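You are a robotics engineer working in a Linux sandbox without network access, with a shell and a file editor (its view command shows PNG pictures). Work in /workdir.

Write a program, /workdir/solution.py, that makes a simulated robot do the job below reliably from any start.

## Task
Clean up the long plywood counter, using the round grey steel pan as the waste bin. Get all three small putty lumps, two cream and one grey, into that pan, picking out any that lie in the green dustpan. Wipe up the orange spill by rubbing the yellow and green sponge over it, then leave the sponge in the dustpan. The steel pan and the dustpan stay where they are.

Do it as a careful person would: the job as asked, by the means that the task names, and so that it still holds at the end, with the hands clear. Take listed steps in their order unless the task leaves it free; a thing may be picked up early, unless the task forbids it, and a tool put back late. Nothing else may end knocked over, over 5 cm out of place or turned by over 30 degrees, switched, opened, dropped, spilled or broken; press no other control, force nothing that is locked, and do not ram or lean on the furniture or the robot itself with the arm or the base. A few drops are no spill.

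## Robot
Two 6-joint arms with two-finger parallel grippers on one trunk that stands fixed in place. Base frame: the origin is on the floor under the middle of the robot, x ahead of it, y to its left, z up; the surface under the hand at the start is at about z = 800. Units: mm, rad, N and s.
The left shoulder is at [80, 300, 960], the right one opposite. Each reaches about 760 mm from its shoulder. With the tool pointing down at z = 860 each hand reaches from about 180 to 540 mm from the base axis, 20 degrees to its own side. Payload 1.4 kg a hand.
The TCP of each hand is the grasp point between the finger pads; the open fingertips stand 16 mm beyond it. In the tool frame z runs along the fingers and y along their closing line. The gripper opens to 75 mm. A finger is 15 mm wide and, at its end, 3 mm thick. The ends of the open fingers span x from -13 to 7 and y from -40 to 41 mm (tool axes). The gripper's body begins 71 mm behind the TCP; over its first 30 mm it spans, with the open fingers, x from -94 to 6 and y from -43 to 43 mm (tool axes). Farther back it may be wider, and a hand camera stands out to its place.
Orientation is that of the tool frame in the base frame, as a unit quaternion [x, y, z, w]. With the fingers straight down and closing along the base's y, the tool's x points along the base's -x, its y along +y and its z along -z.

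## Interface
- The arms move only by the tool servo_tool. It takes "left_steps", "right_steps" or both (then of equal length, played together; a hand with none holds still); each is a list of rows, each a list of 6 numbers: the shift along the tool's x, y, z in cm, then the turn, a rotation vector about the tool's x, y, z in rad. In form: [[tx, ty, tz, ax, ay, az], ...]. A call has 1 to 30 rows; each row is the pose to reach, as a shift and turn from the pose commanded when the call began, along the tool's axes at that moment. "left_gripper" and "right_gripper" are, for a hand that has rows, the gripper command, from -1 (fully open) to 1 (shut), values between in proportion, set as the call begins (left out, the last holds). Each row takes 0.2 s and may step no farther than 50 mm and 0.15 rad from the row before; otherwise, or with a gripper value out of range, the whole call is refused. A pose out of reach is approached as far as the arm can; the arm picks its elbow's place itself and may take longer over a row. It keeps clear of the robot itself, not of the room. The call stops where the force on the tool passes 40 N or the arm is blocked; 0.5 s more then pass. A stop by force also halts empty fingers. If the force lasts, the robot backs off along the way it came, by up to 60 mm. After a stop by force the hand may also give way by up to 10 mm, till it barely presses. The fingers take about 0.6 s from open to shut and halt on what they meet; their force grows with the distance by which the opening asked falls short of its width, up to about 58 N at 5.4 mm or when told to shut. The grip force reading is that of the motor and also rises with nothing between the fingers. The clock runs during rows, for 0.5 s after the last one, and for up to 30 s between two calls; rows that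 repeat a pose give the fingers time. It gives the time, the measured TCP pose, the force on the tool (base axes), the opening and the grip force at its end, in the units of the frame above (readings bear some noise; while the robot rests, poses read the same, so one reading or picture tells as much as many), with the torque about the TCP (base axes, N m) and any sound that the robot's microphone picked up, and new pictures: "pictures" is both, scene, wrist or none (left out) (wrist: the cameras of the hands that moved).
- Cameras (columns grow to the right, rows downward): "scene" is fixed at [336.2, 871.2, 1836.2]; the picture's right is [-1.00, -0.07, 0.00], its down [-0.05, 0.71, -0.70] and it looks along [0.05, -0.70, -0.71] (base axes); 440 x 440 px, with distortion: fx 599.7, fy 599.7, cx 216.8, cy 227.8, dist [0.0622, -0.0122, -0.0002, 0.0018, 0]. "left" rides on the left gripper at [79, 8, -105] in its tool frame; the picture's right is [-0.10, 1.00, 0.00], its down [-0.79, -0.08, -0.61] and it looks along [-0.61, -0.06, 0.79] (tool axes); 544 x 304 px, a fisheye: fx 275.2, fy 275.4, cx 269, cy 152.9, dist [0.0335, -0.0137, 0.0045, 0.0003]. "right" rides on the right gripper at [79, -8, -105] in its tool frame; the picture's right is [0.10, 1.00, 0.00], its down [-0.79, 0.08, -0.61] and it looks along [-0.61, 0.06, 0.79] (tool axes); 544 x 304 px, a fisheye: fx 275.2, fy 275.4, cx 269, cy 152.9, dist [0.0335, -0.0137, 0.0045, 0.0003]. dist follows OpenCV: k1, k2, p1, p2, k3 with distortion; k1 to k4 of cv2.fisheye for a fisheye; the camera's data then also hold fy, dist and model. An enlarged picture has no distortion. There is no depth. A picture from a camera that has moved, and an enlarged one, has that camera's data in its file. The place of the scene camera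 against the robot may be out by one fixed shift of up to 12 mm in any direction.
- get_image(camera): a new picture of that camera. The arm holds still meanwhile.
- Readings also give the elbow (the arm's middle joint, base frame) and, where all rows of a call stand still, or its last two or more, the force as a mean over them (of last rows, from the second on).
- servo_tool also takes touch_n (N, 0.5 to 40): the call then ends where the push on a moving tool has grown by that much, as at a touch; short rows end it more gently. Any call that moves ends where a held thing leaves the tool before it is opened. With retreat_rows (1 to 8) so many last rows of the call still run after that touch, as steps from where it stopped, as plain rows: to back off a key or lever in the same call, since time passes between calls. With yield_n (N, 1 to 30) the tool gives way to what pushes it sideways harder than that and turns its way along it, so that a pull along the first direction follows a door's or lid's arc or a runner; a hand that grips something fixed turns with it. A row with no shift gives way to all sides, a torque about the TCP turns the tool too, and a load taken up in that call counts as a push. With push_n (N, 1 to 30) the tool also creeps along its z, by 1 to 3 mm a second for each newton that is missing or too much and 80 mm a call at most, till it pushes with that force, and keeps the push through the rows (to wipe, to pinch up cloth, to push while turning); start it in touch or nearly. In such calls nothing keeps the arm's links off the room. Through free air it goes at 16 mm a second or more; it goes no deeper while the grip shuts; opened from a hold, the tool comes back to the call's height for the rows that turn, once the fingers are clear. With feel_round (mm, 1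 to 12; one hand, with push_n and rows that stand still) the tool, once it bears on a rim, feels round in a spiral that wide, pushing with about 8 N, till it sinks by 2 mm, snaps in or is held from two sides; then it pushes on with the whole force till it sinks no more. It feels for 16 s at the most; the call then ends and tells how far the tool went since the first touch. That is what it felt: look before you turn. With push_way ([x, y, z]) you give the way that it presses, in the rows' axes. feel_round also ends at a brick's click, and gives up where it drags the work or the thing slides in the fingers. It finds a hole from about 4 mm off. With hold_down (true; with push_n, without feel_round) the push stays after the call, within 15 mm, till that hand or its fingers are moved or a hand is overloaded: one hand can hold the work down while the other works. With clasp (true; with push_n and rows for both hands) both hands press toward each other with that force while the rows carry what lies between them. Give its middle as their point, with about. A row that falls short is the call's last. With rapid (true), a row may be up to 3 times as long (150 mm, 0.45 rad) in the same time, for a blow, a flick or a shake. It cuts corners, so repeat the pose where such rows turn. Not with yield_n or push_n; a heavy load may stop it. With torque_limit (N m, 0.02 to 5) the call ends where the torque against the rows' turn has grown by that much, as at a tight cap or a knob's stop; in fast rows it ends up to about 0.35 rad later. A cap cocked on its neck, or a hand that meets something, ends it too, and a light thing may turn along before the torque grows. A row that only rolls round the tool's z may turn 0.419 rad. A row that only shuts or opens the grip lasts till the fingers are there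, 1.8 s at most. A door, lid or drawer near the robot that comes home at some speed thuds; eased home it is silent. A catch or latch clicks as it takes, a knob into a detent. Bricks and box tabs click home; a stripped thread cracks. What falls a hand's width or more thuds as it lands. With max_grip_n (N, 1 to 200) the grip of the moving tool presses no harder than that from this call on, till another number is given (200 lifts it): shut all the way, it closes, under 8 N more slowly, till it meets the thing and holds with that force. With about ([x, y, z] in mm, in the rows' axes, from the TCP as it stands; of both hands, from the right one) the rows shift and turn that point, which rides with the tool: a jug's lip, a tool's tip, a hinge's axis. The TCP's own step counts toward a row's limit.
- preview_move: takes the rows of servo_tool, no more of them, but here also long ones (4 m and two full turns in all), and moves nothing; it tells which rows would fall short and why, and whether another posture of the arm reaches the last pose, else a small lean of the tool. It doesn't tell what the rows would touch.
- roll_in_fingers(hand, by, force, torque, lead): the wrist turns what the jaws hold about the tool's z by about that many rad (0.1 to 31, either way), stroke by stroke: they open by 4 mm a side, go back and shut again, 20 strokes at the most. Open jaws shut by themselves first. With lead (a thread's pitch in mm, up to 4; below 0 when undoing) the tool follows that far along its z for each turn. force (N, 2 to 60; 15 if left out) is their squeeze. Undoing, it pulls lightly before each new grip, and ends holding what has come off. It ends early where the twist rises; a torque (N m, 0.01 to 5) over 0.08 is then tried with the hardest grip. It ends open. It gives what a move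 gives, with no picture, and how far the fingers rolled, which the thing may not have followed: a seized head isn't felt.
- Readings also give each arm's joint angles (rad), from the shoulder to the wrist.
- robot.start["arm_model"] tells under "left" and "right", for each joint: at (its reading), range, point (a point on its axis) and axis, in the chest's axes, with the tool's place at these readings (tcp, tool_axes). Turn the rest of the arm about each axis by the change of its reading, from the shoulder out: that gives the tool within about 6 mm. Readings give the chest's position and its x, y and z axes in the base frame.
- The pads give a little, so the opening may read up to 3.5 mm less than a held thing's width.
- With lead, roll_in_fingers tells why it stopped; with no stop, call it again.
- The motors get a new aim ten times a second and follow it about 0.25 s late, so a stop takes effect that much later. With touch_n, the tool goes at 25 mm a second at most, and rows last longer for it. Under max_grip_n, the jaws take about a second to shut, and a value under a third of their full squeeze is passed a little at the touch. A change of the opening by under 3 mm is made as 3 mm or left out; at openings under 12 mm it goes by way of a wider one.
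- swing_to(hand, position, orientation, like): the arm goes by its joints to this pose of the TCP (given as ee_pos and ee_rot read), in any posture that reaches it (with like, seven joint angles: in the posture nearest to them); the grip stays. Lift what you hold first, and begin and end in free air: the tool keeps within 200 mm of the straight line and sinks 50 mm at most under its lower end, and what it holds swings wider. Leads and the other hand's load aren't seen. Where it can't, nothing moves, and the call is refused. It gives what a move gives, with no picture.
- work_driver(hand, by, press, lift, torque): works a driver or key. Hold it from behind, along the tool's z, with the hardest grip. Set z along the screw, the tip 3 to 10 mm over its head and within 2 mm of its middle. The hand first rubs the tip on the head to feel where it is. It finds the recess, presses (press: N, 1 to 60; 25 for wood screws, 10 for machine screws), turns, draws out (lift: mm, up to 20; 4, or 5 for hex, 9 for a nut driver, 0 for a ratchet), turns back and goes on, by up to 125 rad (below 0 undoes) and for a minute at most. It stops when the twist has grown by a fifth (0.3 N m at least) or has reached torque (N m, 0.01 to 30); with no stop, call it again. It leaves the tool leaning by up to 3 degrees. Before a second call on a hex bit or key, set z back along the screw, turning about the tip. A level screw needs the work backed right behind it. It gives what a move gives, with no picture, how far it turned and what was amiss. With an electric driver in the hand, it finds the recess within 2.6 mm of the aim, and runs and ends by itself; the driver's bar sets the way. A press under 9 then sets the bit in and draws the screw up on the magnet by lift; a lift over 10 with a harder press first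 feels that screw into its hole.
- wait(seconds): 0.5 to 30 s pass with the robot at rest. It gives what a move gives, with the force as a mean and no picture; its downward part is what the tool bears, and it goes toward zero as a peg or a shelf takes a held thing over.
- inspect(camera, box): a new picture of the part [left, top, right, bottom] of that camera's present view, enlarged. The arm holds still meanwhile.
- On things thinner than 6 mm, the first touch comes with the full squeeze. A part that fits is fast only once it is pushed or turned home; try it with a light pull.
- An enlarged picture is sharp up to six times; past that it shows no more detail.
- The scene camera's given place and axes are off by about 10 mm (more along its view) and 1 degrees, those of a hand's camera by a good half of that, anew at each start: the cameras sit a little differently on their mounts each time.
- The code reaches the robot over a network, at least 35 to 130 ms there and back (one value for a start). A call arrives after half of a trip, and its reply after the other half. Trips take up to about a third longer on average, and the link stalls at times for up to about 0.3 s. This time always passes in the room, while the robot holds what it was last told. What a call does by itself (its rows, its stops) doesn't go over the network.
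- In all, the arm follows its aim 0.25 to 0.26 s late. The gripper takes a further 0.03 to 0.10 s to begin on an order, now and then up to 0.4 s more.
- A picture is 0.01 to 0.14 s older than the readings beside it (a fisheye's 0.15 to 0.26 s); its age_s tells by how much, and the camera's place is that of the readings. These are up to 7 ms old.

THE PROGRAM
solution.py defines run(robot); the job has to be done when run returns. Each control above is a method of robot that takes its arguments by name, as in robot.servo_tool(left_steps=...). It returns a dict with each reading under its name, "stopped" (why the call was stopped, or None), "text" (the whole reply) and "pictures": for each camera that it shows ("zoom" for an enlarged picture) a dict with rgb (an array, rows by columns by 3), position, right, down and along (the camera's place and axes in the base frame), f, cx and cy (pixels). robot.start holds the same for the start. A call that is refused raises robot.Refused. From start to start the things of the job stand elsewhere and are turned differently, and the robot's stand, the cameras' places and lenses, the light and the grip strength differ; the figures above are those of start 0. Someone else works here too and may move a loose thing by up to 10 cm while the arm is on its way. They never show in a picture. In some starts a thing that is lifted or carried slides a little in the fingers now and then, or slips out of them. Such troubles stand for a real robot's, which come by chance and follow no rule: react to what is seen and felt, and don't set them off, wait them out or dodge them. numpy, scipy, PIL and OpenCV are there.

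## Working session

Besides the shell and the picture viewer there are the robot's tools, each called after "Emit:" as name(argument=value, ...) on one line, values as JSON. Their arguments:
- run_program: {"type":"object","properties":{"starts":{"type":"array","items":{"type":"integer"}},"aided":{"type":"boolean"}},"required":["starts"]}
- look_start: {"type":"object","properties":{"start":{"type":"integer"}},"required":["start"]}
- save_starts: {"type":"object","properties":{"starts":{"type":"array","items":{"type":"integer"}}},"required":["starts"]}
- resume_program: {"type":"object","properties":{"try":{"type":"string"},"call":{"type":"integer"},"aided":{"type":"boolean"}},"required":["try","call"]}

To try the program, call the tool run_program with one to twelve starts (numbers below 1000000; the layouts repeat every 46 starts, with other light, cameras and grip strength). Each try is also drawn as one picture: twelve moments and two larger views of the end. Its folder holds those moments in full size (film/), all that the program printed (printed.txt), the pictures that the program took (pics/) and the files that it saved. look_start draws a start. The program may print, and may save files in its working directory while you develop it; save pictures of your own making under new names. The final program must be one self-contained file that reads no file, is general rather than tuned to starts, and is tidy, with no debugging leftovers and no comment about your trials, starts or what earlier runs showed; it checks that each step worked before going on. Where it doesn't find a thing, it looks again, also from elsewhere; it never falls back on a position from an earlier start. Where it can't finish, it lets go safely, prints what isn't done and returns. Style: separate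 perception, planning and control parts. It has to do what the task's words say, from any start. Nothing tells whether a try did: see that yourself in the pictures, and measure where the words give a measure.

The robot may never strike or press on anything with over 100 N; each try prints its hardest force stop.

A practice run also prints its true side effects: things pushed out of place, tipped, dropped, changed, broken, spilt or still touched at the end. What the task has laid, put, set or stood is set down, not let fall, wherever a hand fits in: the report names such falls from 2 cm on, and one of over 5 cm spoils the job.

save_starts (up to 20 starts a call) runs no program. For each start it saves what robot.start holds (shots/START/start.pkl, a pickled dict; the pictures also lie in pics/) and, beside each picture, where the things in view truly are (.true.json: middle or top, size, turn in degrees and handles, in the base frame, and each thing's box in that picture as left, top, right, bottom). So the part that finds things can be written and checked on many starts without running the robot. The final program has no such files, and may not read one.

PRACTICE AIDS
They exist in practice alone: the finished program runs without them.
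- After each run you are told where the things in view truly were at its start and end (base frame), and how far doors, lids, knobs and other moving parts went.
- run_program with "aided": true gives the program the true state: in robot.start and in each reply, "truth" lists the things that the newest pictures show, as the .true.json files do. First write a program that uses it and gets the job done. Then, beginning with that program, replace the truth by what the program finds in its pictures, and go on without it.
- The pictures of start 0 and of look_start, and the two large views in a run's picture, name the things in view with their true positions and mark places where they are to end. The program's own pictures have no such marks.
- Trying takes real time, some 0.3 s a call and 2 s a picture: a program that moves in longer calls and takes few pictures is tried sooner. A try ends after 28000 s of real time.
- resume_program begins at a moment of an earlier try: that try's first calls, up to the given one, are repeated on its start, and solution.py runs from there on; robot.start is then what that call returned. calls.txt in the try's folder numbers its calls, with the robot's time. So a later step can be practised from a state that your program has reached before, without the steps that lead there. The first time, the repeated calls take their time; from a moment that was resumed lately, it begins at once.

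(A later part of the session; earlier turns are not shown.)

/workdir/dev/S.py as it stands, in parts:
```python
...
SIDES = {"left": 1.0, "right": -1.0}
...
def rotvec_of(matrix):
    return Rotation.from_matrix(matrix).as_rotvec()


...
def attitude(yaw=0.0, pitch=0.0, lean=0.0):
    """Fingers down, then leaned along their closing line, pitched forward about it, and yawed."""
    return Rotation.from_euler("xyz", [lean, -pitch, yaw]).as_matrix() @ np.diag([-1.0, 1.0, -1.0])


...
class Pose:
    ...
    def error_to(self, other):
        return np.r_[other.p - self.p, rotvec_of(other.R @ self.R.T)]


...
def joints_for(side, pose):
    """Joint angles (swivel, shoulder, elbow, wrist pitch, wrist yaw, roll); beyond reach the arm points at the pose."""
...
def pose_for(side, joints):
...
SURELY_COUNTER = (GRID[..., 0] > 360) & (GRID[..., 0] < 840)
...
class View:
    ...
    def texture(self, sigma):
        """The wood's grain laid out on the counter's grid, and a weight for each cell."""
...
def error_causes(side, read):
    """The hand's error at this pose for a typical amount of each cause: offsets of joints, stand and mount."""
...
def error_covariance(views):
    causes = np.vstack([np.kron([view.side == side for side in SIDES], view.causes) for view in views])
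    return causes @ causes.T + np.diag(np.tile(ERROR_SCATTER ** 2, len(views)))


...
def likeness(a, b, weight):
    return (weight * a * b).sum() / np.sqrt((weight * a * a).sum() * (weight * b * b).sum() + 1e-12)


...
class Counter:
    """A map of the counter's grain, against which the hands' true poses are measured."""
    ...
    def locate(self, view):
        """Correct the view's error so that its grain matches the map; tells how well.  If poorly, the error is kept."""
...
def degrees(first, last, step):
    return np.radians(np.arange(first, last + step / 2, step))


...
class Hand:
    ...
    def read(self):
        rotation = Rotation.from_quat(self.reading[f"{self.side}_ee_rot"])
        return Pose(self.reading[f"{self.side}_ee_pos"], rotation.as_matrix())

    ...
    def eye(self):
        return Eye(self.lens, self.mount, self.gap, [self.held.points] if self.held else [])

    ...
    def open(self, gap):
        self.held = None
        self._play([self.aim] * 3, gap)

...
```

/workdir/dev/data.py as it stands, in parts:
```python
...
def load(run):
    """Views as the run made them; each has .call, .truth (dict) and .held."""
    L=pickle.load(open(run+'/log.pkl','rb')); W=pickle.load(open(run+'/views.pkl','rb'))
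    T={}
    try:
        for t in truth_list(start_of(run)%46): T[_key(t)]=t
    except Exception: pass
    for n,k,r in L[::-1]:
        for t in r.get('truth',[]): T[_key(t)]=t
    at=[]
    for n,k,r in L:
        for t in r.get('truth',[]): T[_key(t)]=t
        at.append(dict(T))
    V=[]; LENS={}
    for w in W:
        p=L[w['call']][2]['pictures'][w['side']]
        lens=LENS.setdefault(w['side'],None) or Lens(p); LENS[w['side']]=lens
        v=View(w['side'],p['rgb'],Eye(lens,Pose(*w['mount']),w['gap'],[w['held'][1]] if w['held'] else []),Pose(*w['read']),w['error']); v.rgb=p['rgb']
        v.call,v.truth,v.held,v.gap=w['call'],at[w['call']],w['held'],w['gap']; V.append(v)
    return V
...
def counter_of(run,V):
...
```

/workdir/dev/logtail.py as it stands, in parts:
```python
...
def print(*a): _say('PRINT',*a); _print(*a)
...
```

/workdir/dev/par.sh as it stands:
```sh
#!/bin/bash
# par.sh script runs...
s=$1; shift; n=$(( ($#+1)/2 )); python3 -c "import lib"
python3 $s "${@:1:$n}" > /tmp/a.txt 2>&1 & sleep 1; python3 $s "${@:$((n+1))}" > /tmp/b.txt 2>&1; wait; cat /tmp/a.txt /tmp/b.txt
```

```bash
cd /workdir/dev; cat > t_ms2.py <<'EOF'
from data import *
for run in sys.argv[1:]:
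    V=load(run); C=counter_of(run,V)
    M={int(m[1]):float(m[2]) for m in re.finditer(r'look #(\d+) (-?[\d.]+)',open(run+'/trace.txt').read())}
    for v in V[14:]:
        if M.get(v.call,1)>=0.8: continue
        g=v.error.copy(); out=[]
        for d in ([0,0,0],[0,0,-8],[0,0,8],[0,0,-16],[0,0,16],[8,0,0],[-8,0,0],[0,8,0],[0,-8,0]):
            v.error=g+np.r_[d,0,0,0]; C.GOOD_MATCH=-2; m=C.locate(v); out.append((m,v.error.copy()))
        v.error=g
        m,e=max(out,key=lambda o:o[0])
        flag='***' if m>M[v.call]+0.04 else ''
        print(run.split('/')[-1],v.call,v.side[0],v.read.p,'held' if v.held else '',f'run {M[v.call]:.2f}',' '.join(f'{o[0]:.2f}' for o in out),'d',(e-g)[:3],np.degrees((e-g)[3:]),flag,flush=True)
EOF
time ./par.sh t_ms2.py ../runs/040_* ../runs/036_* > /tmp/ms2.txt; wc -l /tmp/ms2.txt; grep -c '\*\*\*' /tmp/ms2.txt; grep '\*\*\*' /tmp/ms2.txt
```

```text
160 /tmp/ms2.txt
50
040_start28930 83 r [405.2 138.4 864.9]  run 0.30 0.28 0.91 -0.02 0.91 -0.08 -0.03 0.51 0.09 0.69 d [  2.8  -3.6 -13.6] [-0.2  0.3  0.6] ***
040_start28930 86 r [410.9 147.2 851.9]  run 0.00 -0.01 0.66 0.03 0.91 0.06 -0.09 0.27 -0.01 0.03 d [  2.2  -3.8 -15.4] [-0.6  0.1  0.8] ***
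040_start28930 90 r [418.5 150.4 836.2]  run -0.07 -0.07 0.55 0.06 0.89 0.16 0.01 0.12 -0.06 -0.04 d [  0.5  -2.2 -14.3] [-0.6  0.2  1. ] ***
040_start28930 93 r [425.  147.5 850.4]  run 0.03 0.03 0.70 -0.01 0.88 0.08 -0.10 0.18 -0.01 0.07 d [  0.   -2.1 -14.9] [-0.3  0.1  1.1] ***
040_start28930 97 r [417.9 150.7 833.7]  run -0.10 -0.12 0.57 0.04 0.86 0.10 0.05 0.21 -0.11 -0.10 d [  2.2  -4.4 -14.6] [-0.4  0.   0.8] ***
040_start28930 100 r [422.1 159.4 865.5]  run 0.16 0.11 0.90 -0.09 0.91 0.01 -0.01 0.34 0.16 0.05 d [  2.9  -3.1 -14.9] [-0.6  0.2  0.7] ***
040_start28930 105 r [414.8 141.8 836.4]  run -0.02 -0.02 0.37 0.14 0.90 0.19 0.09 -0.03 -0.06 -0.02 d [  0.6  -2.3 -15.2] [-0.8  0.2  0.8] ***
040_start28930 133 r [ 269.2 -331.2  997.6]  run 0.53 0.75 0.59 0.90 0.44 0.92 0.81 0.56 0.78 0.66 d [1.2 1.6 1. ] [ 1.9 -1.2 -0.5] ***
040_start28930 136 r [ 458.4 -359.4  990.8]  run 0.61 0.76 0.59 0.80 0.54 0.80 0.79 0.64 0.80 0.68 d [-2.4  0.8  2.4] [ 1.9 -0.6 -0.1] ***
040_start28930 139 r [ 465.3 -261.9  992.3]  run 0.75 0.81 0.72 0.85 0.64 0.72 0.79 0.80 0.85 0.75 d [ 1.8 -1.3 -0.7] [1.9 0.7 0.2] ***
040_start28930 153 r [406.2 137.3 865.9]  run 0.36 0.34 0.90 0.03 0.90 -0.10 0.00 0.54 0.16 0.75 d [  3.7  -2.4 -13.5] [-0.3  0.1  0.6] ***
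040_start28930 156 r [409.4 149.9 834.4]  run 0.27 0.25 0.86 -0.11 0.86 0.08 -0.09 0.41 0.14 0.23 d [  3.7  -3.2 -13.7] [-0.5  0.2  0.5] ***
040_start28930 159 r [416.4 151.5 850.8]  run 0.04 0.04 0.59 -0.03 0.89 0.10 -0.10 0.21 0.02 0.07 d [  3.   -2.9 -15.5] [-0.6 -0.   0.8] ***
040_start28930 162 r [419.1 154.6 867.6]  run 0.09 0.07 0.91 -0.10 0.91 0.02 0.00 0.35 0.04 0.02 d [  3.3  -2.8 -14.7] [-0.7 -0.2  0.6] ***
040_start28930 165 r [416.5 147.4 837.4]  run -0.05 -0.08 0.56 0.07 0.90 0.18 -0.01 0.21 -0.06 -0.05 d [  3.3  -3.2 -14.6] [-0.8 -0.2  0.7] ***
040_start28930 193 r [ 268.6 -331.8  997.3]  run 0.53 0.75 0.59 0.92 0.45 0.92 0.82 0.57 0.79 0.66 d [1.2 1.9 0.6] [ 1.8 -1.1 -0.5] ***
040_start28930 196 r [ 457.5 -358.   992.3]  run 0.60 0.80 0.64 0.80 0.55 0.80 0.80 0.74 0.80 0.74 d [-1.4  2.2  1.8] [ 1.5 -0.4 -0.1] ***
040_start28930 199 r [ 467.1 -260.9  990.3]  run 0.74 0.81 0.72 0.85 0.63 0.72 0.79 0.80 0.85 0.74 d [ 1.8 -0.9 -0.6] [1.8 0.7 0.2] ***
040_start28930 213 r [404.9 140.6 864. ]  run 0.39 0.36 0.91 0.02 0.91 -0.10 -0.00 0.59 0.21 0.77 d [  3.8  -2.2 -13.4] [-0.6  0.   0.6] ***
040_start28930 216 r [410.6 149.1 836.7]  run 0.30 0.29 0.86 -0.12 0.86 0.07 -0.06 0.43 0.18 0.21 d [  3.6  -2.6 -13.5] [-0.6  0.1  0.5] ***
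040_start28930 219 r [414.6 149.  850.5]  run 0.12 0.09 0.86 -0.01 0.91 0.01 -0.09 0.29 0.10 0.02 d [  3.6  -2.3 -15.2] [-1.   0.   0.5] ***
040_start28930 223 r [419.6 148.6 836.5]  run -0.05 -0.05 0.51 0.06 0.90 0.21 0.03 0.13 -0.08 -0.07 d [  1.1  -0.5 -14.7] [-1.  -0.1  0.8] ***
040_start28930 226 r [428.2 143.3 850.9]  run 0.06 0.06 0.77 -0.04 0.88 0.09 -0.05 0.23 0.03 0.08 d [  0.7  -0.7 -14.7] [-0.7 -0.1  0.8] ***
040_start28930 230 r [417.4 150.8 834.4]  run -0.01 -0.03 0.59 0.08 0.88 0.14 0.03 0.25 -0.05 -0.03 d [  3.3  -3.2 -14.4] [-0.8 -0.2  0.8] ***
040_start28930 233 r [424.2 156.9 865.9]  run 0.18 0.15 0.91 -0.08 0.91 0.01 0.01 0.39 0.18 0.06 d [  3.8  -2.  -14.8] [-0.9 -0.1  0.5] ***
040_start28930 238 r [416.4 143.6 836. ]  run -0.06 -0.07 0.47 0.08 0.90 0.21 0.05 0.14 -0.11 -0.06 d [  2.4  -1.8 -14.9] [-1.  -0.1  0.5] ***
040_start28930 266 r [ 268.9 -331.3  997.7]  run 0.59 0.84 0.78 0.92 0.65 0.84 0.85 0.80 0.89 0.80 d [-3.5 -3.7 -3.4] [ 2.2 -1.3  0.6] ***
040_start28930 269 r [ 457.2 -359.2  991. ]  run 0.61 0.80 0.64 0.80 0.56 0.79 0.80 0.75 0.80 0.73 d [-1.8  2.6  2.2] [ 1.4 -0.4 -0.1] ***
040_start28930 272 r [ 467.9 -260.4  991.4]  run 0.75 0.83 0.73 0.85 0.64 0.74 0.81 0.82 0.85 0.75 d [ 1.7 -0.7 -0.9] [1.8 0.7 0.2] ***
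040_start28930 286 r [406.9 141.4 865.2]  run 0.66 0.91 0.91 0.74 0.07 0.10 0.90 0.91 0.91 0.91 d [ 2.8  2.7 -1.1] [-1.8  1.5 -0.8] ***
040_start28930 300 r [635.2 -59.1 905.2] held run 0.63 0.67 0.67 0.47 0.07 -0.05 0.67 0.67 0.67 0.67 d [-0.4  0.6 -1.2] [ 0.3 -0.   0.1] ***
040_start28930 314 r [ 556.7 -322.6  882.2]  run 0.67 0.83 0.83 0.83 0.17 -0.03 0.82 0.83 0.83 0.83 d [-2.3  4.8 -3. ] [ 1.   0.2 -0.1] ***
040_start28930 318 r [ 550.5 -322.4  848.7]  run 0.69 0.86 0.86 0.86 -0.26 -0.34 0.86 0.86 0.86 0.61 d [-2.   5.3 -2.5] [0.7 0.1 0. ] ***
040_start28930 330 r [629.6 -55.3 912.5] held run 0.63 0.66 0.66 0.50 0.20 0.18 0.67 0.66 0.65 0.68 d [ 0.2 -3.1 -0.9] [0.5 0.1 0.5] ***
040_start28930 362 r [ 267.6 -331.4  997. ]  run 0.60 0.92 0.77 0.92 0.63 0.82 0.91 0.85 0.92 0.81 d [-1.2 -1.4 -3.8] [ 1.6 -0.8  0.6] ***
040_start28930 365 r [ 457.4 -357.5  989. ]  run 0.70 0.80 0.80 0.80 0.72 0.78 0.80 0.80 0.80 0.80 d [ 0.6  7.4 -0.7] [ 0.1  0.3 -0.2] ***
040_start28930 368 r [ 463.7 -260.   990.2]  run 0.74 0.83 0.74 0.83 0.67 0.72 0.82 0.82 0.83 0.76 d [ 0.7  0.9 -2.1] [1.4 0.4 0.1] ***
040_start28930 414 r [ 455.  -206.1  903.5] held run 0.49 0.58 0.26 0.62 0.10 0.44 0.45 0.59 0.63 0.30 d [-1.5  5.2  0.5] [ 0.9  0.1 -0. ] ***
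040_start28930 417 r [ 434.7 -433.7  920.6] held run 0.77 0.88 0.87 0.88 0.57 0.71 0.88 0.88 0.88 0.87 d [ 1.1  4.5 -4.1] [0.8 0.1 0.3] ***
040_start28930 420 r [ 532.2 -324.2  908. ] held run 0.65 0.75 0.74 0.75 0.62 0.15 0.75 0.75 0.75 0.75 d [-1.6  4.9 -2.3] [ 0.2 -0.6  0.1] ***
040_start28930 438 r [ 544.3 -318.6  825.3]  run 0.26 0.31 -0.13 -0.07 0.02 0.00 0.33 0.27 0.37 0.06 d [-0.1  8.7  0.2] [ 0.3 -0.2 -0. ] ***
040_start28930 452 r [ 537.7 -319.1  867.8]  run 0.70 0.78 0.78 0.65 0.04 -0.11 0.78 0.78 0.78 0.77 d [-0.6  7.2 -0.7] [-0.2  0.3 -0.2] ***
040_start28930 476 r [ 267.  -333.3  994.7]  run 0.52 0.71 0.58 0.80 0.42 0.75 0.73 0.52 0.80 0.61 d [-0.   2.1 -1.4] [ 1.2 -0.7 -0.1] ***
040_start28930 479 r [ 460.1 -357.7  989. ]  run 0.50 0.65 0.60 0.65 0.48 0.64 0.64 0.65 0.65 0.62 d [-0.6  1.7 -1.1] [ 1.  -0.3  0.2] ***
040_start28930 482 r [ 463.8 -260.7  990.4]  run 0.59 0.71 0.60 0.71 0.47 0.61 0.70 0.71 0.71 0.56 d [ 0.4  1.3 -2.9] [1.3 0.3 0. ] ***
040_start478 101 l [569.8 -80.3 913.8] held run 0.12 0.12 0.06 0.03 0.01 -0.02 0.09 0.20 0.06 0.19 d [-11.   -2.3   1.3] [-0.3 -0.2 -0.4] ***
036_start414 225 r [464.3 -57.3 863.5] held run 0.28 0.28 0.38 0.09 0.78 -0.08 0.04 0.35 0.24 0.20 d [ -9.   -2.8 -12.3] [-0.7  1.8  0.2] ***
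036_start414 268 r [ 563.9 -268.5  826.5]  run 0.50 0.50 -0.22 -0.21 -0.02 0.13 0.53 0.56 0.44 0.44 d [-7.4 -1.3  1.2] [-0.1 -0.3 -0.5] ***
036_start426 101 l [616.1  17.8 910.4] held run 0.32 0.32 0.31 0.27 -0.13 -0.06 0.37 0.33 0.32 0.34 d [11.6  2.  -4. ] [-0.3  0.2  0.4] ***
036_start453 99 l [631.1  32.1 899.7] held run 0.50 0.50 0.54 0.17 0.23 0.13 0.48 0.52 0.50 0.50 d [ 5.1 -0.2 -3.6] [-0.5  0.6 -0.5] ***
real	4m48.562s
user	8m21.682s
sys	0m4.653s
```

```bash
cd /workdir/dev; cat > t_ms3.py <<'EOF'
from data import *
run=sys.argv[1]; V=load(run); C=counter_of(run,V)
for v in V[:14]:
    g=v.error.copy()
    d,w=v.texture(0); m0=likeness(d,C.pattern,w*C.known)
    out=[]
    for dd in ([0,0,0],[0,0,-8],[0,0,8],[0,0,-16],[0,0,16]):
        v.error=g+np.r_[dd,0,0,0]; C.GOOD_MATCH=-2; m=C.locate(v); out.append((m,v.error.copy()))
    v.error=g; m,e=max(out,key=lambda o:o[0])
    print(v.side[0],v.read.p,g[:3],np.degrees(g[3:]),f'{m0:.2f}|',' '.join(f'{o[0]:.2f}' for o in out),(e-g)[:3],np.degrees((e-g)[3:]))
EOF
python3 t_ms3.py ../runs/040_start28930; grep -n "look #\|travel" ../runs/040_start28930/trace.txt | sed -n 1,75p | cut -c1-170
```

```text
l [397.2 299.8 982.1] [0.2 0.2 2.7] [-0.3 -0.1  0.3] 0.96| 0.96 0.96 0.96 0.96 0.96 [ 0.3 -0.7  0.2] [ 0.2  0.1 -0. ]
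r [ 296.  -564.1  982.7] [-0.5  0.2 -4.2] [ 0.7 -0.1 -2.6] -0.22| 0.21 -0.18 0.96 0.06 0.96 [4.1 0.8 6.5] [ 1.6 -2.  -0.2]
l [272.2 331.  999.1] [ 1.  -0.8  3.3] [-0.3 -0.4  0.3] 0.96| 0.96 0.96 0.96 0.96 0.96 [ 0.1 -0.8  0.5] [0.2 0.1 0. ]
l [457.  358.1 991.2] [-2.5 -0.7  2.6] [-0.4  0.   0.2] 0.94| 0.95 0.95 0.95 0.95 0.95 [ 0.1 -0.8  0.5] [0.2 0.1 0. ]
l [465.8 260.2 991.4] [-1.6  1.6  1.8] [-0.8  0.1  0.5] 0.96| 0.96 0.96 0.96 0.96 0.96 [ 0.1 -0.7 -0.4] [ 0.1  0.1 -0. ]
l [459.4 120.6 983.9] [-2.1  3.1  1.7] [-0.2  0.1  0.3] 0.92| 0.94 0.94 0.94 0.94 0.94 [ 0.  -0.7 -1. ] [ 0.2  0.  -0. ]
l [393.7 149.2 996. ] [-1.   1.5  3.3] [0.3 0.4 0.1] 0.94| 0.95 0.95 0.95 0.95 0.95 [ 0.1 -0.8 -0.8] [0.3 0.  0. ]
l [271.3 131.8 997.4] [1.  2.7 3.5] [ 0.1 -0.4  0.4] 0.93| 0.95 0.95 0.95 0.95 0.92 [ 0.3 -1.  -1.8] [ 0.2 -0.1  0.1]
r [ 270.9 -331.4 1000.6] [2.2 1.9 3.1] [ 0.4 -0.  -2.2] 0.38| 0.73 0.60 0.85 0.48 0.91 [0.2 0.9 0.9] [ 2.2 -0.9 -0.8]
r [ 456.3 -360.5  992.6] [ 1.9 -0.2  0.3] [ 1.   0.1 -1.5] 0.44| 0.70 0.58 0.84 0.53 0.83 [-2.2  0.4  3.6] [ 2.2 -0.6 -0.2]
r [ 466.4 -261.4  993.2] [-2.6  0.2  1.4] [ 1.   0.  -2.8] 0.56| 0.80 0.73 0.88 0.61 0.75 [ 1.9 -2.1  0.6] [2.1 0.9 0.2]
r [ 460.5 -121.   985.8] [-1.8 -1.2  4.3] [ 2.   1.1 -2. ] 0.90| 0.94 0.94 0.94 0.80 0.87 [ 0.2  0.2 -3.7] [ 0.5 -0.2  0.1]
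r [ 393.6 -149.   996.6] [ 1.6 -1.3  6.7] [ 1.4  0.9 -2.2] 0.83| 0.95 0.95 0.95 0.95 0.95 [ 0.3  1.4 -2.7] [ 0.3  0.  -0.1]
r [ 272.1 -129.1  998.6] [-0.5  0.5  7.8] [ 1.3  1.1 -3.1] 0.87| 0.96 0.96 0.96 0.90 0.95 [ 1.5  0.9 -4.4] [ 0.3 -0.2  0.1]
3:travel #7 t8 l [272.4 330.8 999.1] lag [-2.4 -0.8  0.9] gap 3.4 err [0. 0. 0.] [0. 0. 0.]
4:travel #10 t13 l [457.  358.1 991.3] lag [ 3.   1.9 -1.3] gap 3.4 err [0. 0. 0.] [0. 0. 0.]
5:travel #13 t18 l [465.9 260.3 991.6] lag [ 1.2 -1.4 -1.9] gap 3.4 err [0. 0. 0.] [0. 0. 0.]
6:travel #16 t24 l [459.4 120.6 983.9] lag [ 0.6 -0.6  6.1] gap 3.4 err [0. 0. 0.] [0. 0. 0.]
7:travel #19 t30 l [393.7 149.2 996. ] lag [-1.6  0.1  3.9] gap 3.4 err [0. 0. 0.] [0. 0. 0.]
8:travel #22 t35 l [271.2 131.8 997.5] lag [-1.2 -1.8  2.5] gap 3.4 err [0. 0. 0.] [0. 0. 0.]
9:travel #25 t40 l [271.9 378.4 998.8] lag [-1.9  1.6  1.2] gap 3.4 err [0. 0. 0.] [0. 0. 0.]
10:travel #26 t43 r [ 271.  -331.4 1000.6] lag [-1.   1.4 -0.6] gap 3.7 err [0. 0. 0.] [0. 0. 0.]
11:travel #29 t47 r [ 456.3 -360.5  992.6] lag [ 3.7  0.5 -2.6] gap 3.7 err [0. 0. 0.] [0. 0. 0.]
12:travel #32 t53 r [ 466.3 -261.4  993.1] lag [ 0.8  2.5 -3.4] gap 3.7 err [0. 0. 0.] [0. 0. 0.]
13:travel #35 t58 r [ 460.5 -121.   985.8] lag [-0.5  1.   4.2] gap 3.7 err [0. 0. 0.] [0. 0. 0.]
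14:travel #38 t65 r [ 393.6 -149.   996.6] lag [-1.5 -0.3  3.3] gap 3.7 err [0. 0. 0.] [0. 0. 0.]
15:travel #41 t70 r [ 272.  -129.1  998.8] lag [-2.  -0.9  1.2] gap 3.7 err [0. 0. 0.] [0. 0. 0.]
16:travel #44 t75 r [ 271.3 -379.6 1000.5] lag [-1.3 -0.4 -0.5] gap 3.7 err [0. 0. 0.] [0. 0. 0.]
25:travel #45 t109 l [511.4 181.2 870. ] lag [-0.8 -1.1 -2.5] gap 53.3 err [-1.8  1.8  1.6] [-0.2 -0.   0.3]
26:  look #47 0.86 [-1.7  1.7  1.4] [ 0.  -0.   0.5]
30:  look #51 0.87 [-2.1  2.   2.7] [0.2 0.1 0.6]
36:travel #60 t133 l [440.5 -55.9 936.6] lag [ 0.8 -3.8  9. ] gap 18.6 err [-1.1  4.8  1.3] [-0.  -0.   0.3]
37:  look #62 0.89 [-2.3  3.2  0.9] [0.6 0.4 0.5]
39:travel #63 t140 l [623.3 -36.3 908.7] lag [ 3.3  1.4 -5.8] gap 18.6 err [-3.3  3.5 -0.7] [0.  0.  0.1]
40:  look #65 0.21 [-3.3  3.5 -0.7] [0.  0.  0.1]
47:travel #79 t170 l [272.3 379.6 999.3] lag [-2.3  0.4  0.7] gap 32.5 err [ 1.1 -1.1  2.8] [-0.4 -0.2  0.4]
48:travel #81 t178 r [402.4 135.3 874. ] lag [-2.2  1.4 -5.2] gap 60.5 err [-2.8 -3.1  8.9] [ 1.6  1.6 -1.8]
49:  look #83 0.30 [-2.8 -3.1  8.9] [ 1.6  1.6 -1.8]
51:travel #84 t181 r [408.4 144.2 860.9] lag [-0.9  1.7  7.3] gap 60.5 err [-2.6 -3.   8.9] [ 1.9  1.6 -1.5]
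52:  look #86 0.00 [-2.6 -3.   8.9] [ 1.9  1.6 -1.5]
56:  look #90 -0.07 [-2.6 -3.   8.9] [ 1.9  1.6 -1.5]
59:travel #91 t189 r [422.1 144.4 859.7] lag [2.8 0.4 8.6] gap 60.5 err [-2.8 -3.2  9.3] [ 1.7  1.7 -1.4]
60:  look #93 0.03 [-2.8 -3.2  9.3] [ 1.7  1.7 -1.4]
64:  look #97 -0.10 [-2.8 -3.2  9.3] [ 1.7  1.7 -1.4]
67:travel #98 t197 r [419.3 155.4 873.9] lag [-0.9  0.8 -4.5] gap 60.5 err [-2.3 -3.6  8.7] [ 2.   1.5 -1.5]
68:  look #100 0.16 [-2.3 -3.6  8.7] [ 2.   1.5 -1.5]
72:  look #105 -0.02 [-2.3 -3.6  8.7] [ 2.   1.5 -1.5]
78:travel #111 t219 r [ 272.8 -380.3  999.5] lag [-2.8  0.3  0.5] gap 60.5 err [1.5 0.7 2. ] [ 0.9 -0.  -2.4]
79:travel #112 t221 l [ 269.5  332.  1000.1] lag [ 0.5 -2.  -0.1] gap 7.1 err [ 0.9 -0.5  3. ] [-0.3 -0.1  0.4]
80:  look #114 0.95 [ 0.8 -0.2  2.5] [-0.4 -0.6  0.4]
81:travel #115 t225 l [456.2 360.2 990.3] lag [ 3.8 -0.2 -0.3] gap 4.0 err [-1.4 -0.1  2. ] [-0.3 -0.2  0.3]
82:  look #117 0.89 [-2.8 -1.   2.6] [-0.4  0.   0.3]
83:travel #118 t231 l [463.9 261.1 991. ] lag [ 1.7 -2.1 -1.3] gap 4.0 err [-1.8  1.2  2.3] [-0.6  0.1  0.4]
84:  look #120 0.91 [-1.7  1.4  1.6] [-0.8  0.   0.5]
85:travel #121 t236 l [459.2 121.2 984.9] lag [ 0.8 -1.2  5.1] gap 4.0 err [-2.2  2.4  1.8] [-0.1  0.   0.3]
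86:  look #123 0.86 [-1.7  3.4  2.3] [-0.1  0.2  0.3]
87:travel #124 t243 l [391.6 149.  995. ] lag [-1.6  1.   5. ] gap 4.0 err [-0.9  1.5  2.9] [0.2 0.4 0.4]
88:  look #126 0.90 [-0.7  1.1  3.5] [0.4 0.4 0.1]
89:travel #127 t248 l [272.4 130.6 997.8] lag [-2.4 -0.6  2.2] gap 4.0 err [0.5 2.3 3.3] [0.2 0.1 0.4]
90:  look #129 0.93 [0.9 2.7 3.7] [ 0.1 -0.3  0.3]
91:travel #130 t253 l [270.5 378.7 998.3] lag [-0.5  1.3  1.7] gap 4.0 err [ 1.  -1.2  2.7] [-0.4 -0.3  0.4]
92:travel #131 t255 r [ 270.4 -330.  1000.5] lag [-0.4 -0.  -0.5] gap 3.7 err [1.3 1.1 2.9] [ 0.9  0.2 -2.5]
93:  look #133 0.53 [1.3 1.1 2.9] [ 0.9  0.2 -2.5]
94:travel #134 t259 r [ 458.9 -359.5  991.4] lag [ 1.1 -0.5 -1.4] gap 3.7 err [ 0.5 -0.1  0.5] [ 1.4  0.1 -2.1]
95:  look #136 0.61 [ 1.8 -1.2  1. ] [ 1.4  0.1 -1.6]
96:travel #137 t265 r [ 463.6 -262.4  993.7] lag [ 1.3  3.2 -3.9] gap 3.7 err [-1.7 -0.5  1.4] [ 1.   0.3 -2.3]
97:  look #139 0.75 [-2.9 -0.5  2.5] [ 1.2  0.2 -2.7]
98:travel #140 t271 r [ 459.5 -121.9  985.6] lag [0.5 1.9 4.4] gap 3.7 err [-1.  -0.7  5.4] [ 1.6  0.9 -2. ]
99:  look #142 0.91 [-1.7 -2.1  3.3] [ 2.2  1.  -1.8]
100:travel #143 t277 r [ 390.3 -149.1  996.7] lag [-0.3 -0.9  3.3] gap 3.7 err [ 1.5 -1.7  5.7] [ 1.5  0.7 -2.4]
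101:  look #145 0.92 [ 1.2 -1.4  7.1] [ 1.6  1.  -2.2]
102:travel #146 t283 r [ 272.5 -131.1  998.4] lag [-2.5  1.1  1.6] gap 3.7 err [-0.7  1.3  7.1] [ 1.   1.1 -2.4]
103:  look #148 0.92 [-1.4 -0.2  7.7] [ 1.4  1.1 -3. ]
104:travel #149 t288 r [ 270.  -379.1  997.9] lag [ 0.  -0.9  2.1] gap 3.7 err [1.6 0.4 2.3] [ 0.9 -0.1 -2.4]
113:travel #151 t314 r [402.5 133.2 875. ] lag [-2.2  3.4 -6.2] gap 60.8 err [-3.7 -4.   9. ] [ 1.8  1.8 -1.7]
114:  look #153 0.36 [-3.7 -4.   9. ] [ 1.8  1.8 -1.7]
117:  look #156 0.27 [-3.7 -4.   9. ] [ 1.8  1.8 -1.7]
120:travel #157 t321 r [412.9 147.6 860.7] lag [-0.1  0.8  7.5] gap 60.8 err [-3.6 -4.1  9.4] [ 2.   1.9 -1.3]
121:  look #159 0.04 [-3.6 -4.1  9.4] [ 2.   1.9 -1.3]
124:travel #160 t324 r [416.  150.5 877. ] lag [-1.5 -0.2 -7.4] gap 60.8 err [-3.2 -4.1  9.3] [ 2.1  1.8 -1.3]
125:  look #162 0.09 [-3.2 -4.1  9.3] [ 2.1  1.8 -1.3]
129:  look #165 -0.05 [-3.2 -4.1  9.3] [ 2.1  1.8 -1.3]
135:travel #171 t343 r [ 272.4 -381.1  998. ] lag [-2.4  1.1  2. ] gap 60.8 err [1.6 0.4 2.3] [ 0.9 -0.1 -2.4]
136:travel #172 t344 l [ 269.4  331.3 1000. ] lag [ 0.6 -1.3  0. ] gap 4.0 err [ 0.8 -0.5  3. ] [-0.3 -0.1  0.4]
137:  look #174 0.95 [ 0.6 -0.2  2.7] [-0.4 -0.5  0.5]
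138:travel #175 t348 l [457.2 359.2 990. ] lag [2.8 0.8 0. ] gap 4.0 err [-1.8 -0.3  2. ] [-0.4 -0.2  0.3]
139:  look #177 0.89 [-2.9 -1.   2.3] [-0.4  0.1  0.3]
140:travel #178 t354 l [464.1 260.4 990.9] lag [ 1.5 -1.4 -1.1] gap 4.0 err [-1.7  1.3  2.4] [-0.6  0.1  0.4]
141:  look #180 0.91 [-1.7  1.2  1.4] [-0.9  0.   0.6]
```

```bash
cd /workdir/dev; cat > t_loo.py <<'EOF'
from data import *
for run in sys.argv[1:]:
    try: V=load(run)[:14]
    except Exception as e: print(run,'ERR',repr(e)[:60]); continue
    if len(V)<14: continue
    L=[v.texture(0) for v in V]; T=sum(w for _,w in L); S=sum(d*w for d,w in L)
    m=[likeness(d,(S-d*w)/(T-w+0.05),w*np.clip(2*(T-w),0,1)*SURELY_COUNTER) for d,w in L]
    print(run.split('/')[-1].ljust(16),V[0].read.p[:2],V[1].read.p[:2],' '.join(f'{x:.2f}' for x in m),'***' if min(m)<0.6 else '',flush=True)
EOF
ls ../runs/*/views.pkl | wc -l; R=$(ls ../runs/0[234]*/views.pkl | xargs -n1 dirname); time ./par.sh t_loo.py $R > /tmp/loo.txt; cat /tmp/loo.txt | cut -c1-150
```

```text
94
021_start255     [398.2 302.5] [ 396.3 -301.5] 0.91 0.93 0.90 0.92 0.91 0.92 0.91 0.93 0.93 0.86 0.93 0.92 0.92 0.91 
022_start230     [395.6 297.9] [ 394.2 -303.5] 0.95 0.93 0.92 0.91 0.95 0.91 0.90 0.94 0.93 0.91 0.93 0.92 0.92 0.97 
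022_start231     [397.4 301. ] [ 397.5 -300. ] 0.94 0.86 0.94 0.90 0.89 0.90 0.90 0.93 0.84 0.81 0.89 0.87 0.89 0.92 
022_start232     [397.  302.7] [ 399.1 -299. ] 0.92 0.89 0.92 0.88 0.91 0.86 0.91 0.90 0.88 0.83 0.90 0.88 0.88 0.93 
022_start233     [397.2 301.5] [ 290.  -570.1] 0.93 0.08 0.92 0.90 0.92 0.86 0.89 0.94 0.56 0.55 0.73 0.87 0.85 0.88 ***
022_start234     [393.2 299.7] [ 395.1 -299.6] 0.93 0.89 0.95 0.88 0.92 0.85 0.91 0.95 0.88 0.88 0.90 0.90 0.92 0.92 
023_start236     [398.1 301. ] [ 306.4 -554.9] 0.94 0.92 0.95 0.92 0.93 0.88 0.91 0.92 0.86 0.81 0.82 0.89 0.87 0.93 
023_start237     [395.5 297.3] [ 302.8 -558.6] 0.90 0.90 0.91 0.85 0.88 0.83 0.90 0.90 0.83 0.80 0.83 0.89 0.87 0.93 
023_start249     [398.2 299.7] [ 397.2 -302.7] 0.91 0.87 0.92 0.88 0.88 0.85 0.87 0.91 0.89 0.88 0.92 0.89 0.88 0.78 
023_start257     [393.6 300.5] [ 305.9 -557.5] 0.95 0.89 0.95 0.90 0.95 0.89 0.92 0.93 0.89 0.77 0.83 0.91 0.87 0.93 
023_start266     [397.2 298.4] [ 399.  -299.9] 0.94 0.89 0.92 0.93 0.93 0.90 0.91 0.94 0.91 0.86 0.92 0.88 0.91 0.95 
024_start295     [397.6 297.6] [ 395.9 -299.7] 0.92 0.77 0.92 0.89 0.89 0.84 0.87 0.89 0.78 0.75 0.81 0.82 0.81 0.74 
024_start303     [394.9 304.3] [ 306.8 -557.5] 0.96 0.90 0.96 0.92 0.95 0.89 0.93 0.93 0.88 0.78 0.89 0.90 0.87 0.94 
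024_start308     [394.7 300.6] [ 398.6 -299.2] 0.97 0.92 0.96 0.92 0.94 0.91 0.93 0.96 0.91 0.83 0.90 0.88 0.90 0.95 
024_start314     [396.2 300.3] [ 396.8 -298.9] 0.95 0.89 0.95 0.93 0.93 0.89 0.94 0.94 0.86 0.86 0.90 0.90 0.91 0.92 
024_start315     [395.9 300.7] [ 397.9 -301.5] 0.95 0.87 0.94 0.91 0.95 0.91 0.93 0.95 0.85 0.77 0.87 0.87 0.88 0.93 
024_start317     [397.8 299.4] [ 292.5 -564.6] 0.93 0.94 0.94 0.90 0.91 0.88 0.90 0.92 0.93 0.86 0.84 0.90 0.91 0.96 
024_start318     [396.9 303.6] [ 295.2 -564.3] 0.92 -0.20 0.92 0.91 0.94 0.92 0.91 0.91 0.19 0.45 0.71 0.90 0.87 0.90 ***
030_start315     [396.3 300.5] [ 397.9 -301.1] 0.95 0.87 0.94 0.91 0.95 0.91 0.93 0.94 0.85 0.78 0.87 0.87 0.89 0.93 
030_start330     [393.  300.6] [ 396.2 -303.8] 0.92 0.84 0.91 0.90 0.90 0.89 0.83 0.89 0.81 0.84 0.82 0.85 0.83 0.81 
030_start333     [397.3 299.8] [ 306.9 -555.2] 0.94 0.92 0.94 0.91 0.95 0.86 0.92 0.93 0.92 0.81 0.82 0.91 0.91 0.95 
030_start339     [391.3 302.5] [ 393.8 -299.2] 0.94 0.80 0.93 0.88 0.91 0.90 0.91 0.93 0.76 0.72 0.84 0.85 0.88 0.89 
030_start340     [308.  300.6] [ 395.2 -300.5] 0.88 0.81 0.88 0.87 0.88 0.86 0.85 0.88 0.73 0.75 0.80 0.79 0.82 0.75 
030_start342     [394.3 299.3] [ 398.  -299.2] 0.93 0.83 0.88 0.91 0.89 0.90 0.87 0.90 0.85 0.86 0.86 0.88 0.86 0.83 
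030_start343     [397.4 299.3] [ 397.5 -299.5] 0.93 0.92 0.93 0.91 0.93 0.88 0.91 0.94 0.93 0.88 0.93 0.90 0.90 0.89 
031_start340     [308.4 300.5] [ 395.6 -300.2] 0.88 0.81 0.88 0.87 0.88 0.86 0.85 0.88 0.73 0.75 0.80 0.79 0.81 0.74 
031_start350     [397.7 300. ] [ 397.5 -303.3] 0.94 0.77 0.92 0.92 0.90 0.86 0.90 0.91 0.76 0.79 0.79 0.78 0.85 0.79 
031_start352     [396.6 297.3] [ 397.9 -303.2] 0.88 0.79 0.88 0.87 0.89 0.86 0.86 0.86 0.60 0.72 0.84 0.86 0.79 0.87 
031_start353     [397.6 300.8] [ 398.4 -299.1] 0.94 0.93 0.92 0.95 0.94 0.92 0.91 0.95 0.90 0.87 0.91 0.91 0.91 0.96 
031_start355     [395.2 301.8] [ 397.3 -303. ] 0.93 0.87 0.90 0.89 0.84 0.85 0.87 0.91 0.89 0.88 0.90 0.88 0.84 0.77 
031_start357     [398.4 303.5] [ 397.8 -300.1] 0.94 0.86 0.94 0.91 0.90 0.87 0.90 0.92 0.83 0.81 0.88 0.87 0.89 0.89 
031_start359     [398.  297.3] [ 294.1 -565.9] 0.94 0.88 0.95 0.91 0.92 0.90 0.91 0.92 0.85 0.78 0.81 0.87 0.85 0.92 
033_start324     [397.1 296.6] [ 399.3 -302.5] 0.95 0.88 0.95 0.90 0.93 0.89 0.89 0.93 0.85 0.80 0.90 0.89 0.88 0.92 
033_start354     [394.7 301.8] [ 397.3 -299.7] 0.93 0.94 0.95 0.88 0.92 0.85 0.91 0.93 0.93 0.87 0.95 0.90 0.90 0.96 
033_start355     [395.  301.8] [ 397.3 -303. ] 0.92 0.87 0.90 0.88 0.85 0.84 0.87 0.90 0.89 0.88 0.90 0.88 0.85 0.77 
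033_start362     [397.1 303.7] [ 396.2 -303.3] 0.96 0.89 0.94 0.92 0.94 0.90 0.91 0.95 0.90 0.86 0.94 0.91 0.89 0.94 
033_start366     [394.8 300.6] [ 397.6 -300. ] 0.93 0.83 0.92 0.90 0.92 0.88 0.89 0.95 0.86 0.69 0.76 0.87 0.88 0.90 
033_start367     [396.5 304.7] [ 395.4 -299.3] 0.93 0.89 0.93 0.89 0.94 0.89 0.90 0.93 0.84 0.88 0.87 0.89 0.89 0.93 
033_start376     [391.7 300.2] [ 396.9 -304. ] 0.92 0.88 0.91 0.90 0.90 0.89 0.85 0.90 0.87 0.87 0.89 0.86 0.83 0.86 
036_start355     [394.7 301.7] [ 397.2 -303.1] 0.92 0.87 0.90 0.89 0.85 0.85 0.87 0.91 0.89 0.88 0.90 0.88 0.84 0.78 
036_start414     [395.2 300.4] [ 394.3 -300.1] 0.92 0.92 0.89 0.89 0.93 0.88 0.89 0.93 0.93 0.90 0.91 0.91 0.91 0.96 
036_start419     [397.1 302.8] [ 393.1 -303.4] 0.95 0.93 0.92 0.92 0.93 0.90 0.91 0.95 0.91 0.85 0.91 0.90 0.91 0.94 
036_start426     [396.7 300. ] [ 396.4 -303.4] 0.94 0.91 0.93 0.91 0.95 0.91 0.92 0.95 0.89 0.87 0.92 0.93 0.92 0.96 
036_start433     [397.5 301.6] [ 395.9 -301.1] 0.93 0.79 0.92 0.89 0.91 0.86 0.87 0.89 0.81 0.79 0.83 0.83 0.80 0.75 
036_start450     [397.1 298.6] [ 399.2 -300.4] 0.93 0.88 0.91 0.91 0.92 0.87 0.90 0.93 0.90 0.84 0.92 0.88 0.90 0.94 
036_start453     [395.4 303. ] [ 397.7 -302.9] 0.94 0.88 0.93 0.88 0.92 0.86 0.92 0.94 0.90 0.82 0.92 0.90 0.88 0.94 
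040_start28930   [397.2 299.8] [ 296.  -564.1] 0.93 -0.23 0.93 0.91 0.93 0.90 0.89 0.92 0.23 0.40 0.62 0.89 0.86 0.89 ***
040_start298488  [397.2 298.2] [ 397.7 -298.9] 0.96 0.90 0.96 0.91 0.94 0.91 0.92 0.95 0.91 0.87 0.91 0.90 0.91 0.93 
040_start461     [397.1 302.8] [ 397.6 -298.7] 0.95 0.87 0.94 0.91 0.93 0.90 0.90 0.94 0.85 0.83 0.90 0.89 0.90 0.91 
040_start462     [396.3 299.5] [ 398.5 -302. ] 0.92 0.87 0.94 0.87 0.89 0.86 0.89 0.91 0.85 0.79 0.87 0.87 0.87 0.92 
040_start468     [393.9 300.8] [ 397.7 -302.1] 0.90 0.85 0.88 0.87 0.88 0.87 0.80 0.87 0.84 0.84 0.84 0.84 0.83 0.83 
040_start477     [393.4 303. ] [ 393.5 -300.6] 0.95 0.90 0.93 0.88 0.91 0.89 0.92 0.93 0.90 0.87 0.90 0.90 0.90 0.93 
040_start478     [304.9 302.8] [ 396.  -300.6] 0.91 0.88 0.93 0.91 0.91 0.89 0.87 0.90 0.79 0.81 0.87 0.84 0.83 0.84 
real	0m41.431s
user	1m13.502s
sys	0m5.310s
```

```bash
cd /workdir/dev; cat > t_b.py <<'EOF'
from data import *
import S
def loo(V):
    L=[v.texture(0) for v in V]; T=sum(w for _,w in L); Sm=sum(d*w for d,w in L)
    return [likeness(d,(Sm-d*w)/(T-w+0.05),w*np.clip(2*(T-w),0,1)*SURELY_COUNTER) for d,w in L]
def causes(side,read,home):
    def sway(pose):
        joints = joints_for(side, pose)
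        return np.column_stack([pose_for(side, joints).error_to(pose_for(side, joints + step)) for step in 0.02 * np.eye(6)])
    joints = sway(read) - sway(home) * np.repeat([[1], [0]], 3, 0)
    stretch = np.kron(np.eye(6, 3), 0.009 * (read.p - home.p))
    return np.hstack([joints, stretch, np.diag([1.3] * 3 + [0.008] * 3), np.kron(np.diag([1.2, 0.006]), read.R)])
def nll(V):
    C=error_covariance(V); e=np.concatenate([v.error for v in V]); return e@np.linalg.solve(C,e)+np.linalg.slogdet(C)[1]
for run in sys.argv[1:]:
    V=load(run)[:14]; L=pickle.load(open(run+'/log.pkl','rb')); d=L[0][2]
    H={h:Pose(d[h+'_ee_pos'],Rotation.from_quat(d[h+'_ee_rot']).as_matrix()) for h in SIDES}
    print(run,H['right'].p,np.degrees(rotvec_of(H['right'].R@attitude().T)))
    for mode in ('home','start','drop'):
        for v in V:
            v.error=np.zeros(6); v.causes=causes(v.side,v.read,H[v.side]) if mode!='home' else error_causes(v.side,v.read)
        W=V[2:] if mode=='drop' else V
        Counter(W)
        a=nll(W)
        old=[v.causes for v in V]
        for v in V: v.causes=causes(v.side,v.read,H[v.side]) if mode=='home' else error_causes(v.side,v.read)
        print('  ',mode,' '.join(f'{x:.2f}' for x in loo(W)),f'nll own {a:.1f} other {nll(W):.1f}',V[1].error[:3],V[8].error[:3],np.degrees(V[8].error[3:]),flush=True)
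EOF
time ./par.sh t_b.py ../runs/{040_start28930,024_start318,022_start233,023_start236,023_start237,023_start257,024_start303,024_start317,030_start333,031_start359,040_start478,031_start340}
```

```text
../runs/040_start28930 [ 295.6 -565.2  887.9] [-0.9  0.  -0.1]
   home 0.93 -0.22 0.93 0.91 0.93 0.90 0.89 0.92 0.23 0.40 0.62 0.89 0.86 0.89 nll own -278.0 other -275.6 [-0.1  0.3 -4.1] [2.1 1.9 3.1] [ 0.4  0.  -2.2]
   start 0.93 -0.22 0.93 0.91 0.93 0.90 0.89 0.92 0.24 0.40 0.64 0.89 0.86 0.89 nll own -280.7 other -278.9 [-0.5 -0.4 -1.1] [2.4 1.5 4.9] [ 0.4  0.1 -2.1]
   drop 0.93 0.91 0.92 0.90 0.88 0.91 0.60 0.53 0.68 0.89 0.90 0.94 nll own -238.1 other -236.1 [0. 0. 0.] [0.4 2.7 5.4] [ 0.9 -0.  -3.2]
../runs/024_start318 [ 295.5 -565.4  888.2] [-0.9  0.  -0.1]
   home 0.92 -0.21 0.92 0.91 0.94 0.91 0.91 0.91 0.19 0.45 0.71 0.90 0.87 0.90 nll own -183.7 other -173.8 [-6.   0.1 -5.3] [2.3 2.2 0.2] [ 1.1  0.1 -1.9]
   start 0.92 -0.16 0.91 0.91 0.94 0.91 0.91 0.90 0.20 0.46 0.74 0.91 0.86 0.90 nll own -170.0 other -165.4 [-2.3 -0.9 -1.9] [9.1 1.6 2.1] [ 1.2  0.2 -1.4]
   drop 0.92 0.91 0.93 0.91 0.90 0.90 0.66 0.66 0.81 0.91 0.90 0.95 nll own -151.1 other -152.3 [0. 0. 0.] [2.3 3.5 2.4] [ 1.9  0.1 -3.2]
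../runs/022_start233 [ 290.5 -571.3  888.4] [-0.9 -0.3 -0.1]
   home 0.93 0.44 0.92 0.90 0.92 0.86 0.89 0.94 0.64 0.62 0.74 0.87 0.85 0.88 nll own -280.2 other -241.1 [11.1  6.6 -0.9] [3.3 3.8 1.9] [ 1.6  2.1 -2.1]
   start 0.93 0.18 0.92 0.90 0.92 0.86 0.89 0.94 0.55 0.55 0.73 0.87 0.85 0.88 nll own -280.6 other -264.8 [0.5 0.2 0.4] [-4.2 -0.2  4.6] [ 1.5  2.3 -2.5]
   drop 0.92 0.89 0.92 0.86 0.89 0.94 0.76 0.73 0.73 0.87 0.86 0.89 nll own -235.2 other -227.0 [0. 0. 0.] [-1.1 -0.2  5.1] [ 2.1  2.  -2.1]
../runs/023_start236 [ 306.3 -556.   886.3] [-0.9  0.  -0.2]
   home 0.94 0.92 0.95 0.92 0.93 0.88 0.91 0.92 0.86 0.81 0.82 0.89 0.87 0.93 nll own -283.9 other -277.4 [-5.  -2.1  0.8] [-1.4  1.   1.3] [-0.1 -2.7 -1.4]
   start 0.94 0.92 0.95 0.92 0.93 0.88 0.91 0.92 0.86 0.81 0.82 0.88 0.87 0.93 nll own -284.2 other -278.6 [-2.1  2.   0.2] [1.  4.  0.3] [-0.1 -2.7 -1.2]
   drop 0.95 0.90 0.93 0.87 0.91 0.92 0.86 0.77 0.83 0.89 0.87 0.93 nll own -232.6 other -227.3 [0. 0. 0.] [ 1.4  5.  -1. ] [-0.  -2.7 -1.2]
../runs/023_start237 [ 302.7 -559.6  887.1] [-0.9  0.  -0.1]
   home 0.90 0.90 0.91 0.85 0.88 0.83 0.90 0.90 0.83 0.80 0.83 0.89 0.87 0.93 nll own -298.2 other -286.3 [4.8 4.8 0.2] [2.6 1.8 2.6] [1.8 0.7 1.6]
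   start 0.90 0.90 0.91 0.85 0.88 0.83 0.90 0.90 0.83 0.80 0.83 0.90 0.86 0.93 nll own -296.9 other -292.5 [0.  0.6 1.2] [-1.1 -1.1  4.2] [1.9 0.7 1.4]
   drop 0.90 0.84 0.87 0.83 0.90 0.89 0.81 0.79 0.83 0.89 0.87 0.93 nll own -243.9 other -242.5 [0. 0. 0.] [-0.5 -0.3  2.9] [2.  0.7 1.4]
../runs/023_start257 [ 306.5 -558.   887.2] [-0.9 -0.2 -0.2]
   home 0.95 0.89 0.95 0.90 0.95 0.89 0.92 0.93 0.89 0.77 0.83 0.91 0.87 0.93 nll own -291.0 other -282.5 [1.6 6.  3.2] [ 1.3 -0.2  3.5] [-1.7  1.9  2.3]
   start 0.95 0.89 0.95 0.90 0.95 0.89 0.92 0.93 0.89 0.78 0.83 0.91 0.87 0.93 nll own -289.2 other -286.9 [-0.4  2.   2.8] [-0.5 -3.4  4.3] [-1.6  1.9  2.3]
   drop 0.95 0.88 0.95 0.87 0.92 0.92 0.89 0.76 0.83 0.91 0.87 0.93 nll own -238.6 other -238.3 [0. 0. 0.] [ 0.5 -2.5  3.3] [-1.5  1.9  2.4]
../runs/024_start303 [ 306.8 -557.6  887. ] [-0.9 -0.2 -0.2]
   home 0.96 0.90 0.96 0.92 0.95 0.89 0.93 0.93 0.88 0.78 0.89 0.90 0.87 0.94 nll own -286.9 other -277.5 [3.  4.7 3.1] [ 1.8 -1.9  3.1] [-2.5  0.9  1.7]
   start 0.96 0.90 0.96 0.92 0.95 0.89 0.93 0.93 0.88 0.78 0.88 0.90 0.87 0.94 nll own -285.3 other -282.9 [0.4 0.6 2.7] [-0.5 -4.9  4.1] [-2.4  1.   1.6]
   drop 0.95 0.91 0.95 0.87 0.93 0.92 0.87 0.76 0.89 0.90 0.87 0.94 nll own -233.6 other -233.5 [0. 0. 0.] [ 0.3 -3.8  2.9] [-2.3  0.9  1.6]
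../runs/024_start317 [ 293.2 -566.2  886.3] [-0.6 -0.3 -0.2]
   home 0.93 0.94 0.94 0.90 0.91 0.88 0.90 0.92 0.93 0.86 0.84 0.90 0.91 0.96 nll own -286.3 other -276.4 [-4.6 -5.3  1.4] [-0.8 -2.   1. ] [-0.8 -3.5  0.3]
   start 0.93 0.94 0.94 0.90 0.91 0.89 0.91 0.92 0.93 0.86 0.84 0.90 0.91 0.96 nll own -285.6 other -278.0 [-1.6 -0.2  0.3] [ 1.7  2.  -0.4] [-0.8 -3.5  0.4]
   drop 0.94 0.89 0.91 0.88 0.91 0.92 0.91 0.84 0.84 0.90 0.91 0.96 nll own -232.6 other -226.8 [0. 0. 0.] [ 1.3  2.3 -1. ] [-0.8 -3.6  0.3]
../runs/030_start333 [ 307.  -554.9  886.4] [-0.6 -0.1 -0.3]
   home 0.94 0.92 0.94 0.91 0.95 0.86 0.92 0.93 0.92 0.81 0.82 0.91 0.91 0.95 nll own -284.3 other -267.8 [-2.9 -6.7  2.1] [-1.   0.8  2.1] [ 2.8 -3.8  3.3]
   start 0.94 0.92 0.94 0.91 0.95 0.87 0.92 0.93 0.92 0.81 0.82 0.91 0.91 0.95 nll own -282.3 other -270.7 [-2.3  0.7  0.6] [-0.2  6.8  0.2] [ 2.8 -3.8  3.3]
   drop 0.94 0.91 0.94 0.86 0.92 0.92 0.90 0.80 0.82 0.91 0.91 0.95 nll own -229.0 other -220.1 [0. 0. 0.] [-0.3  6.9 -0.2] [ 2.8 -3.8  3.2]
../runs/031_start359 [ 294.  -566.9  887.2] [-0.9 -0.2 -0.2]
   home 0.94 0.88 0.95 0.91 0.92 0.90 0.91 0.92 0.85 0.78 0.81 0.87 0.85 0.92 nll own -295.1 other -293.0 [-1.4 -2.  -0.6] [0.7 1.7 1. ] [ 1.8 -1.6 -2.7]
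   start 0.94 0.88 0.95 0.91 0.92 0.90 0.91 0.92 0.85 0.78 0.81 0.87 0.85 0.91 nll own -295.0 other -293.4 [-0.7  0.3 -0.4] [1.5 3.6 0.6] [ 1.8 -1.6 -2.7]
   drop 0.94 0.91 0.91 0.89 0.91 0.92 0.84 0.75 0.81 0.87 0.85 0.92 nll own -244.4 other -244.0 [0. 0. 0.] [1.5 3.6 0.4] [ 1.8 -1.6 -2.7]
../runs/040_start478 [ 396.  -300.2  884.3] [0.5 0.3 0. ]
   home 0.91 0.88 0.93 0.91 0.91 0.89 0.87 0.90 0.79 0.81 0.87 0.84 0.83 0.84 nll own -287.8 other -287.5 [-3.4  0.7  0.8] [-3.1 -1.5 -0.4] [-3.8 -2.8 -1.6]
   start 0.91 0.88 0.93 0.91 0.91 0.89 0.87 0.90 0.79 0.81 0.87 0.84 0.83 0.84 nll own -287.7 other -287.4 [-3.6  0.7  0.9] [-3.2 -1.6 -0.2] [-3.8 -2.9 -1.6]
   drop 0.91 0.91 0.91 0.89 0.87 0.89 0.73 0.78 0.83 0.83 0.84 0.85 nll own -235.1 other -234.9 [0. 0. 0.] [-3.5 -1.2 -0.4] [-3.9 -2.9 -1.6]
../runs/031_start340 [ 395.9 -300.4  884.6] [0.5 0.2 0. ]
   home 0.88 0.81 0.88 0.87 0.88 0.86 0.85 0.88 0.73 0.75 0.80 0.79 0.81 0.74 nll own -289.2 other -288.7 [-2.7 -0.9  0.1] [-2.1 -2.6 -1. ] [-3.8 -3.  -1.9]
   start 0.87 0.81 0.88 0.87 0.88 0.86 0.85 0.87 0.73 0.75 0.80 0.79 0.81 0.74 nll own -288.7 other -288.7 [-2.9 -0.8  0.2] [-2.3 -2.6 -0.9] [-3.8 -3.  -1.8]
   drop 0.87 0.87 0.87 0.86 0.85 0.87 0.66 0.72 0.73 0.78 0.82 0.76 nll own -238.0 other -237.9 [0. 0. 0.] [-2.5 -2.  -0.5] [-3.9 -3.  -1.9]
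real	3m23.286s
user	6m35.482s
sys	0m1.432s
```

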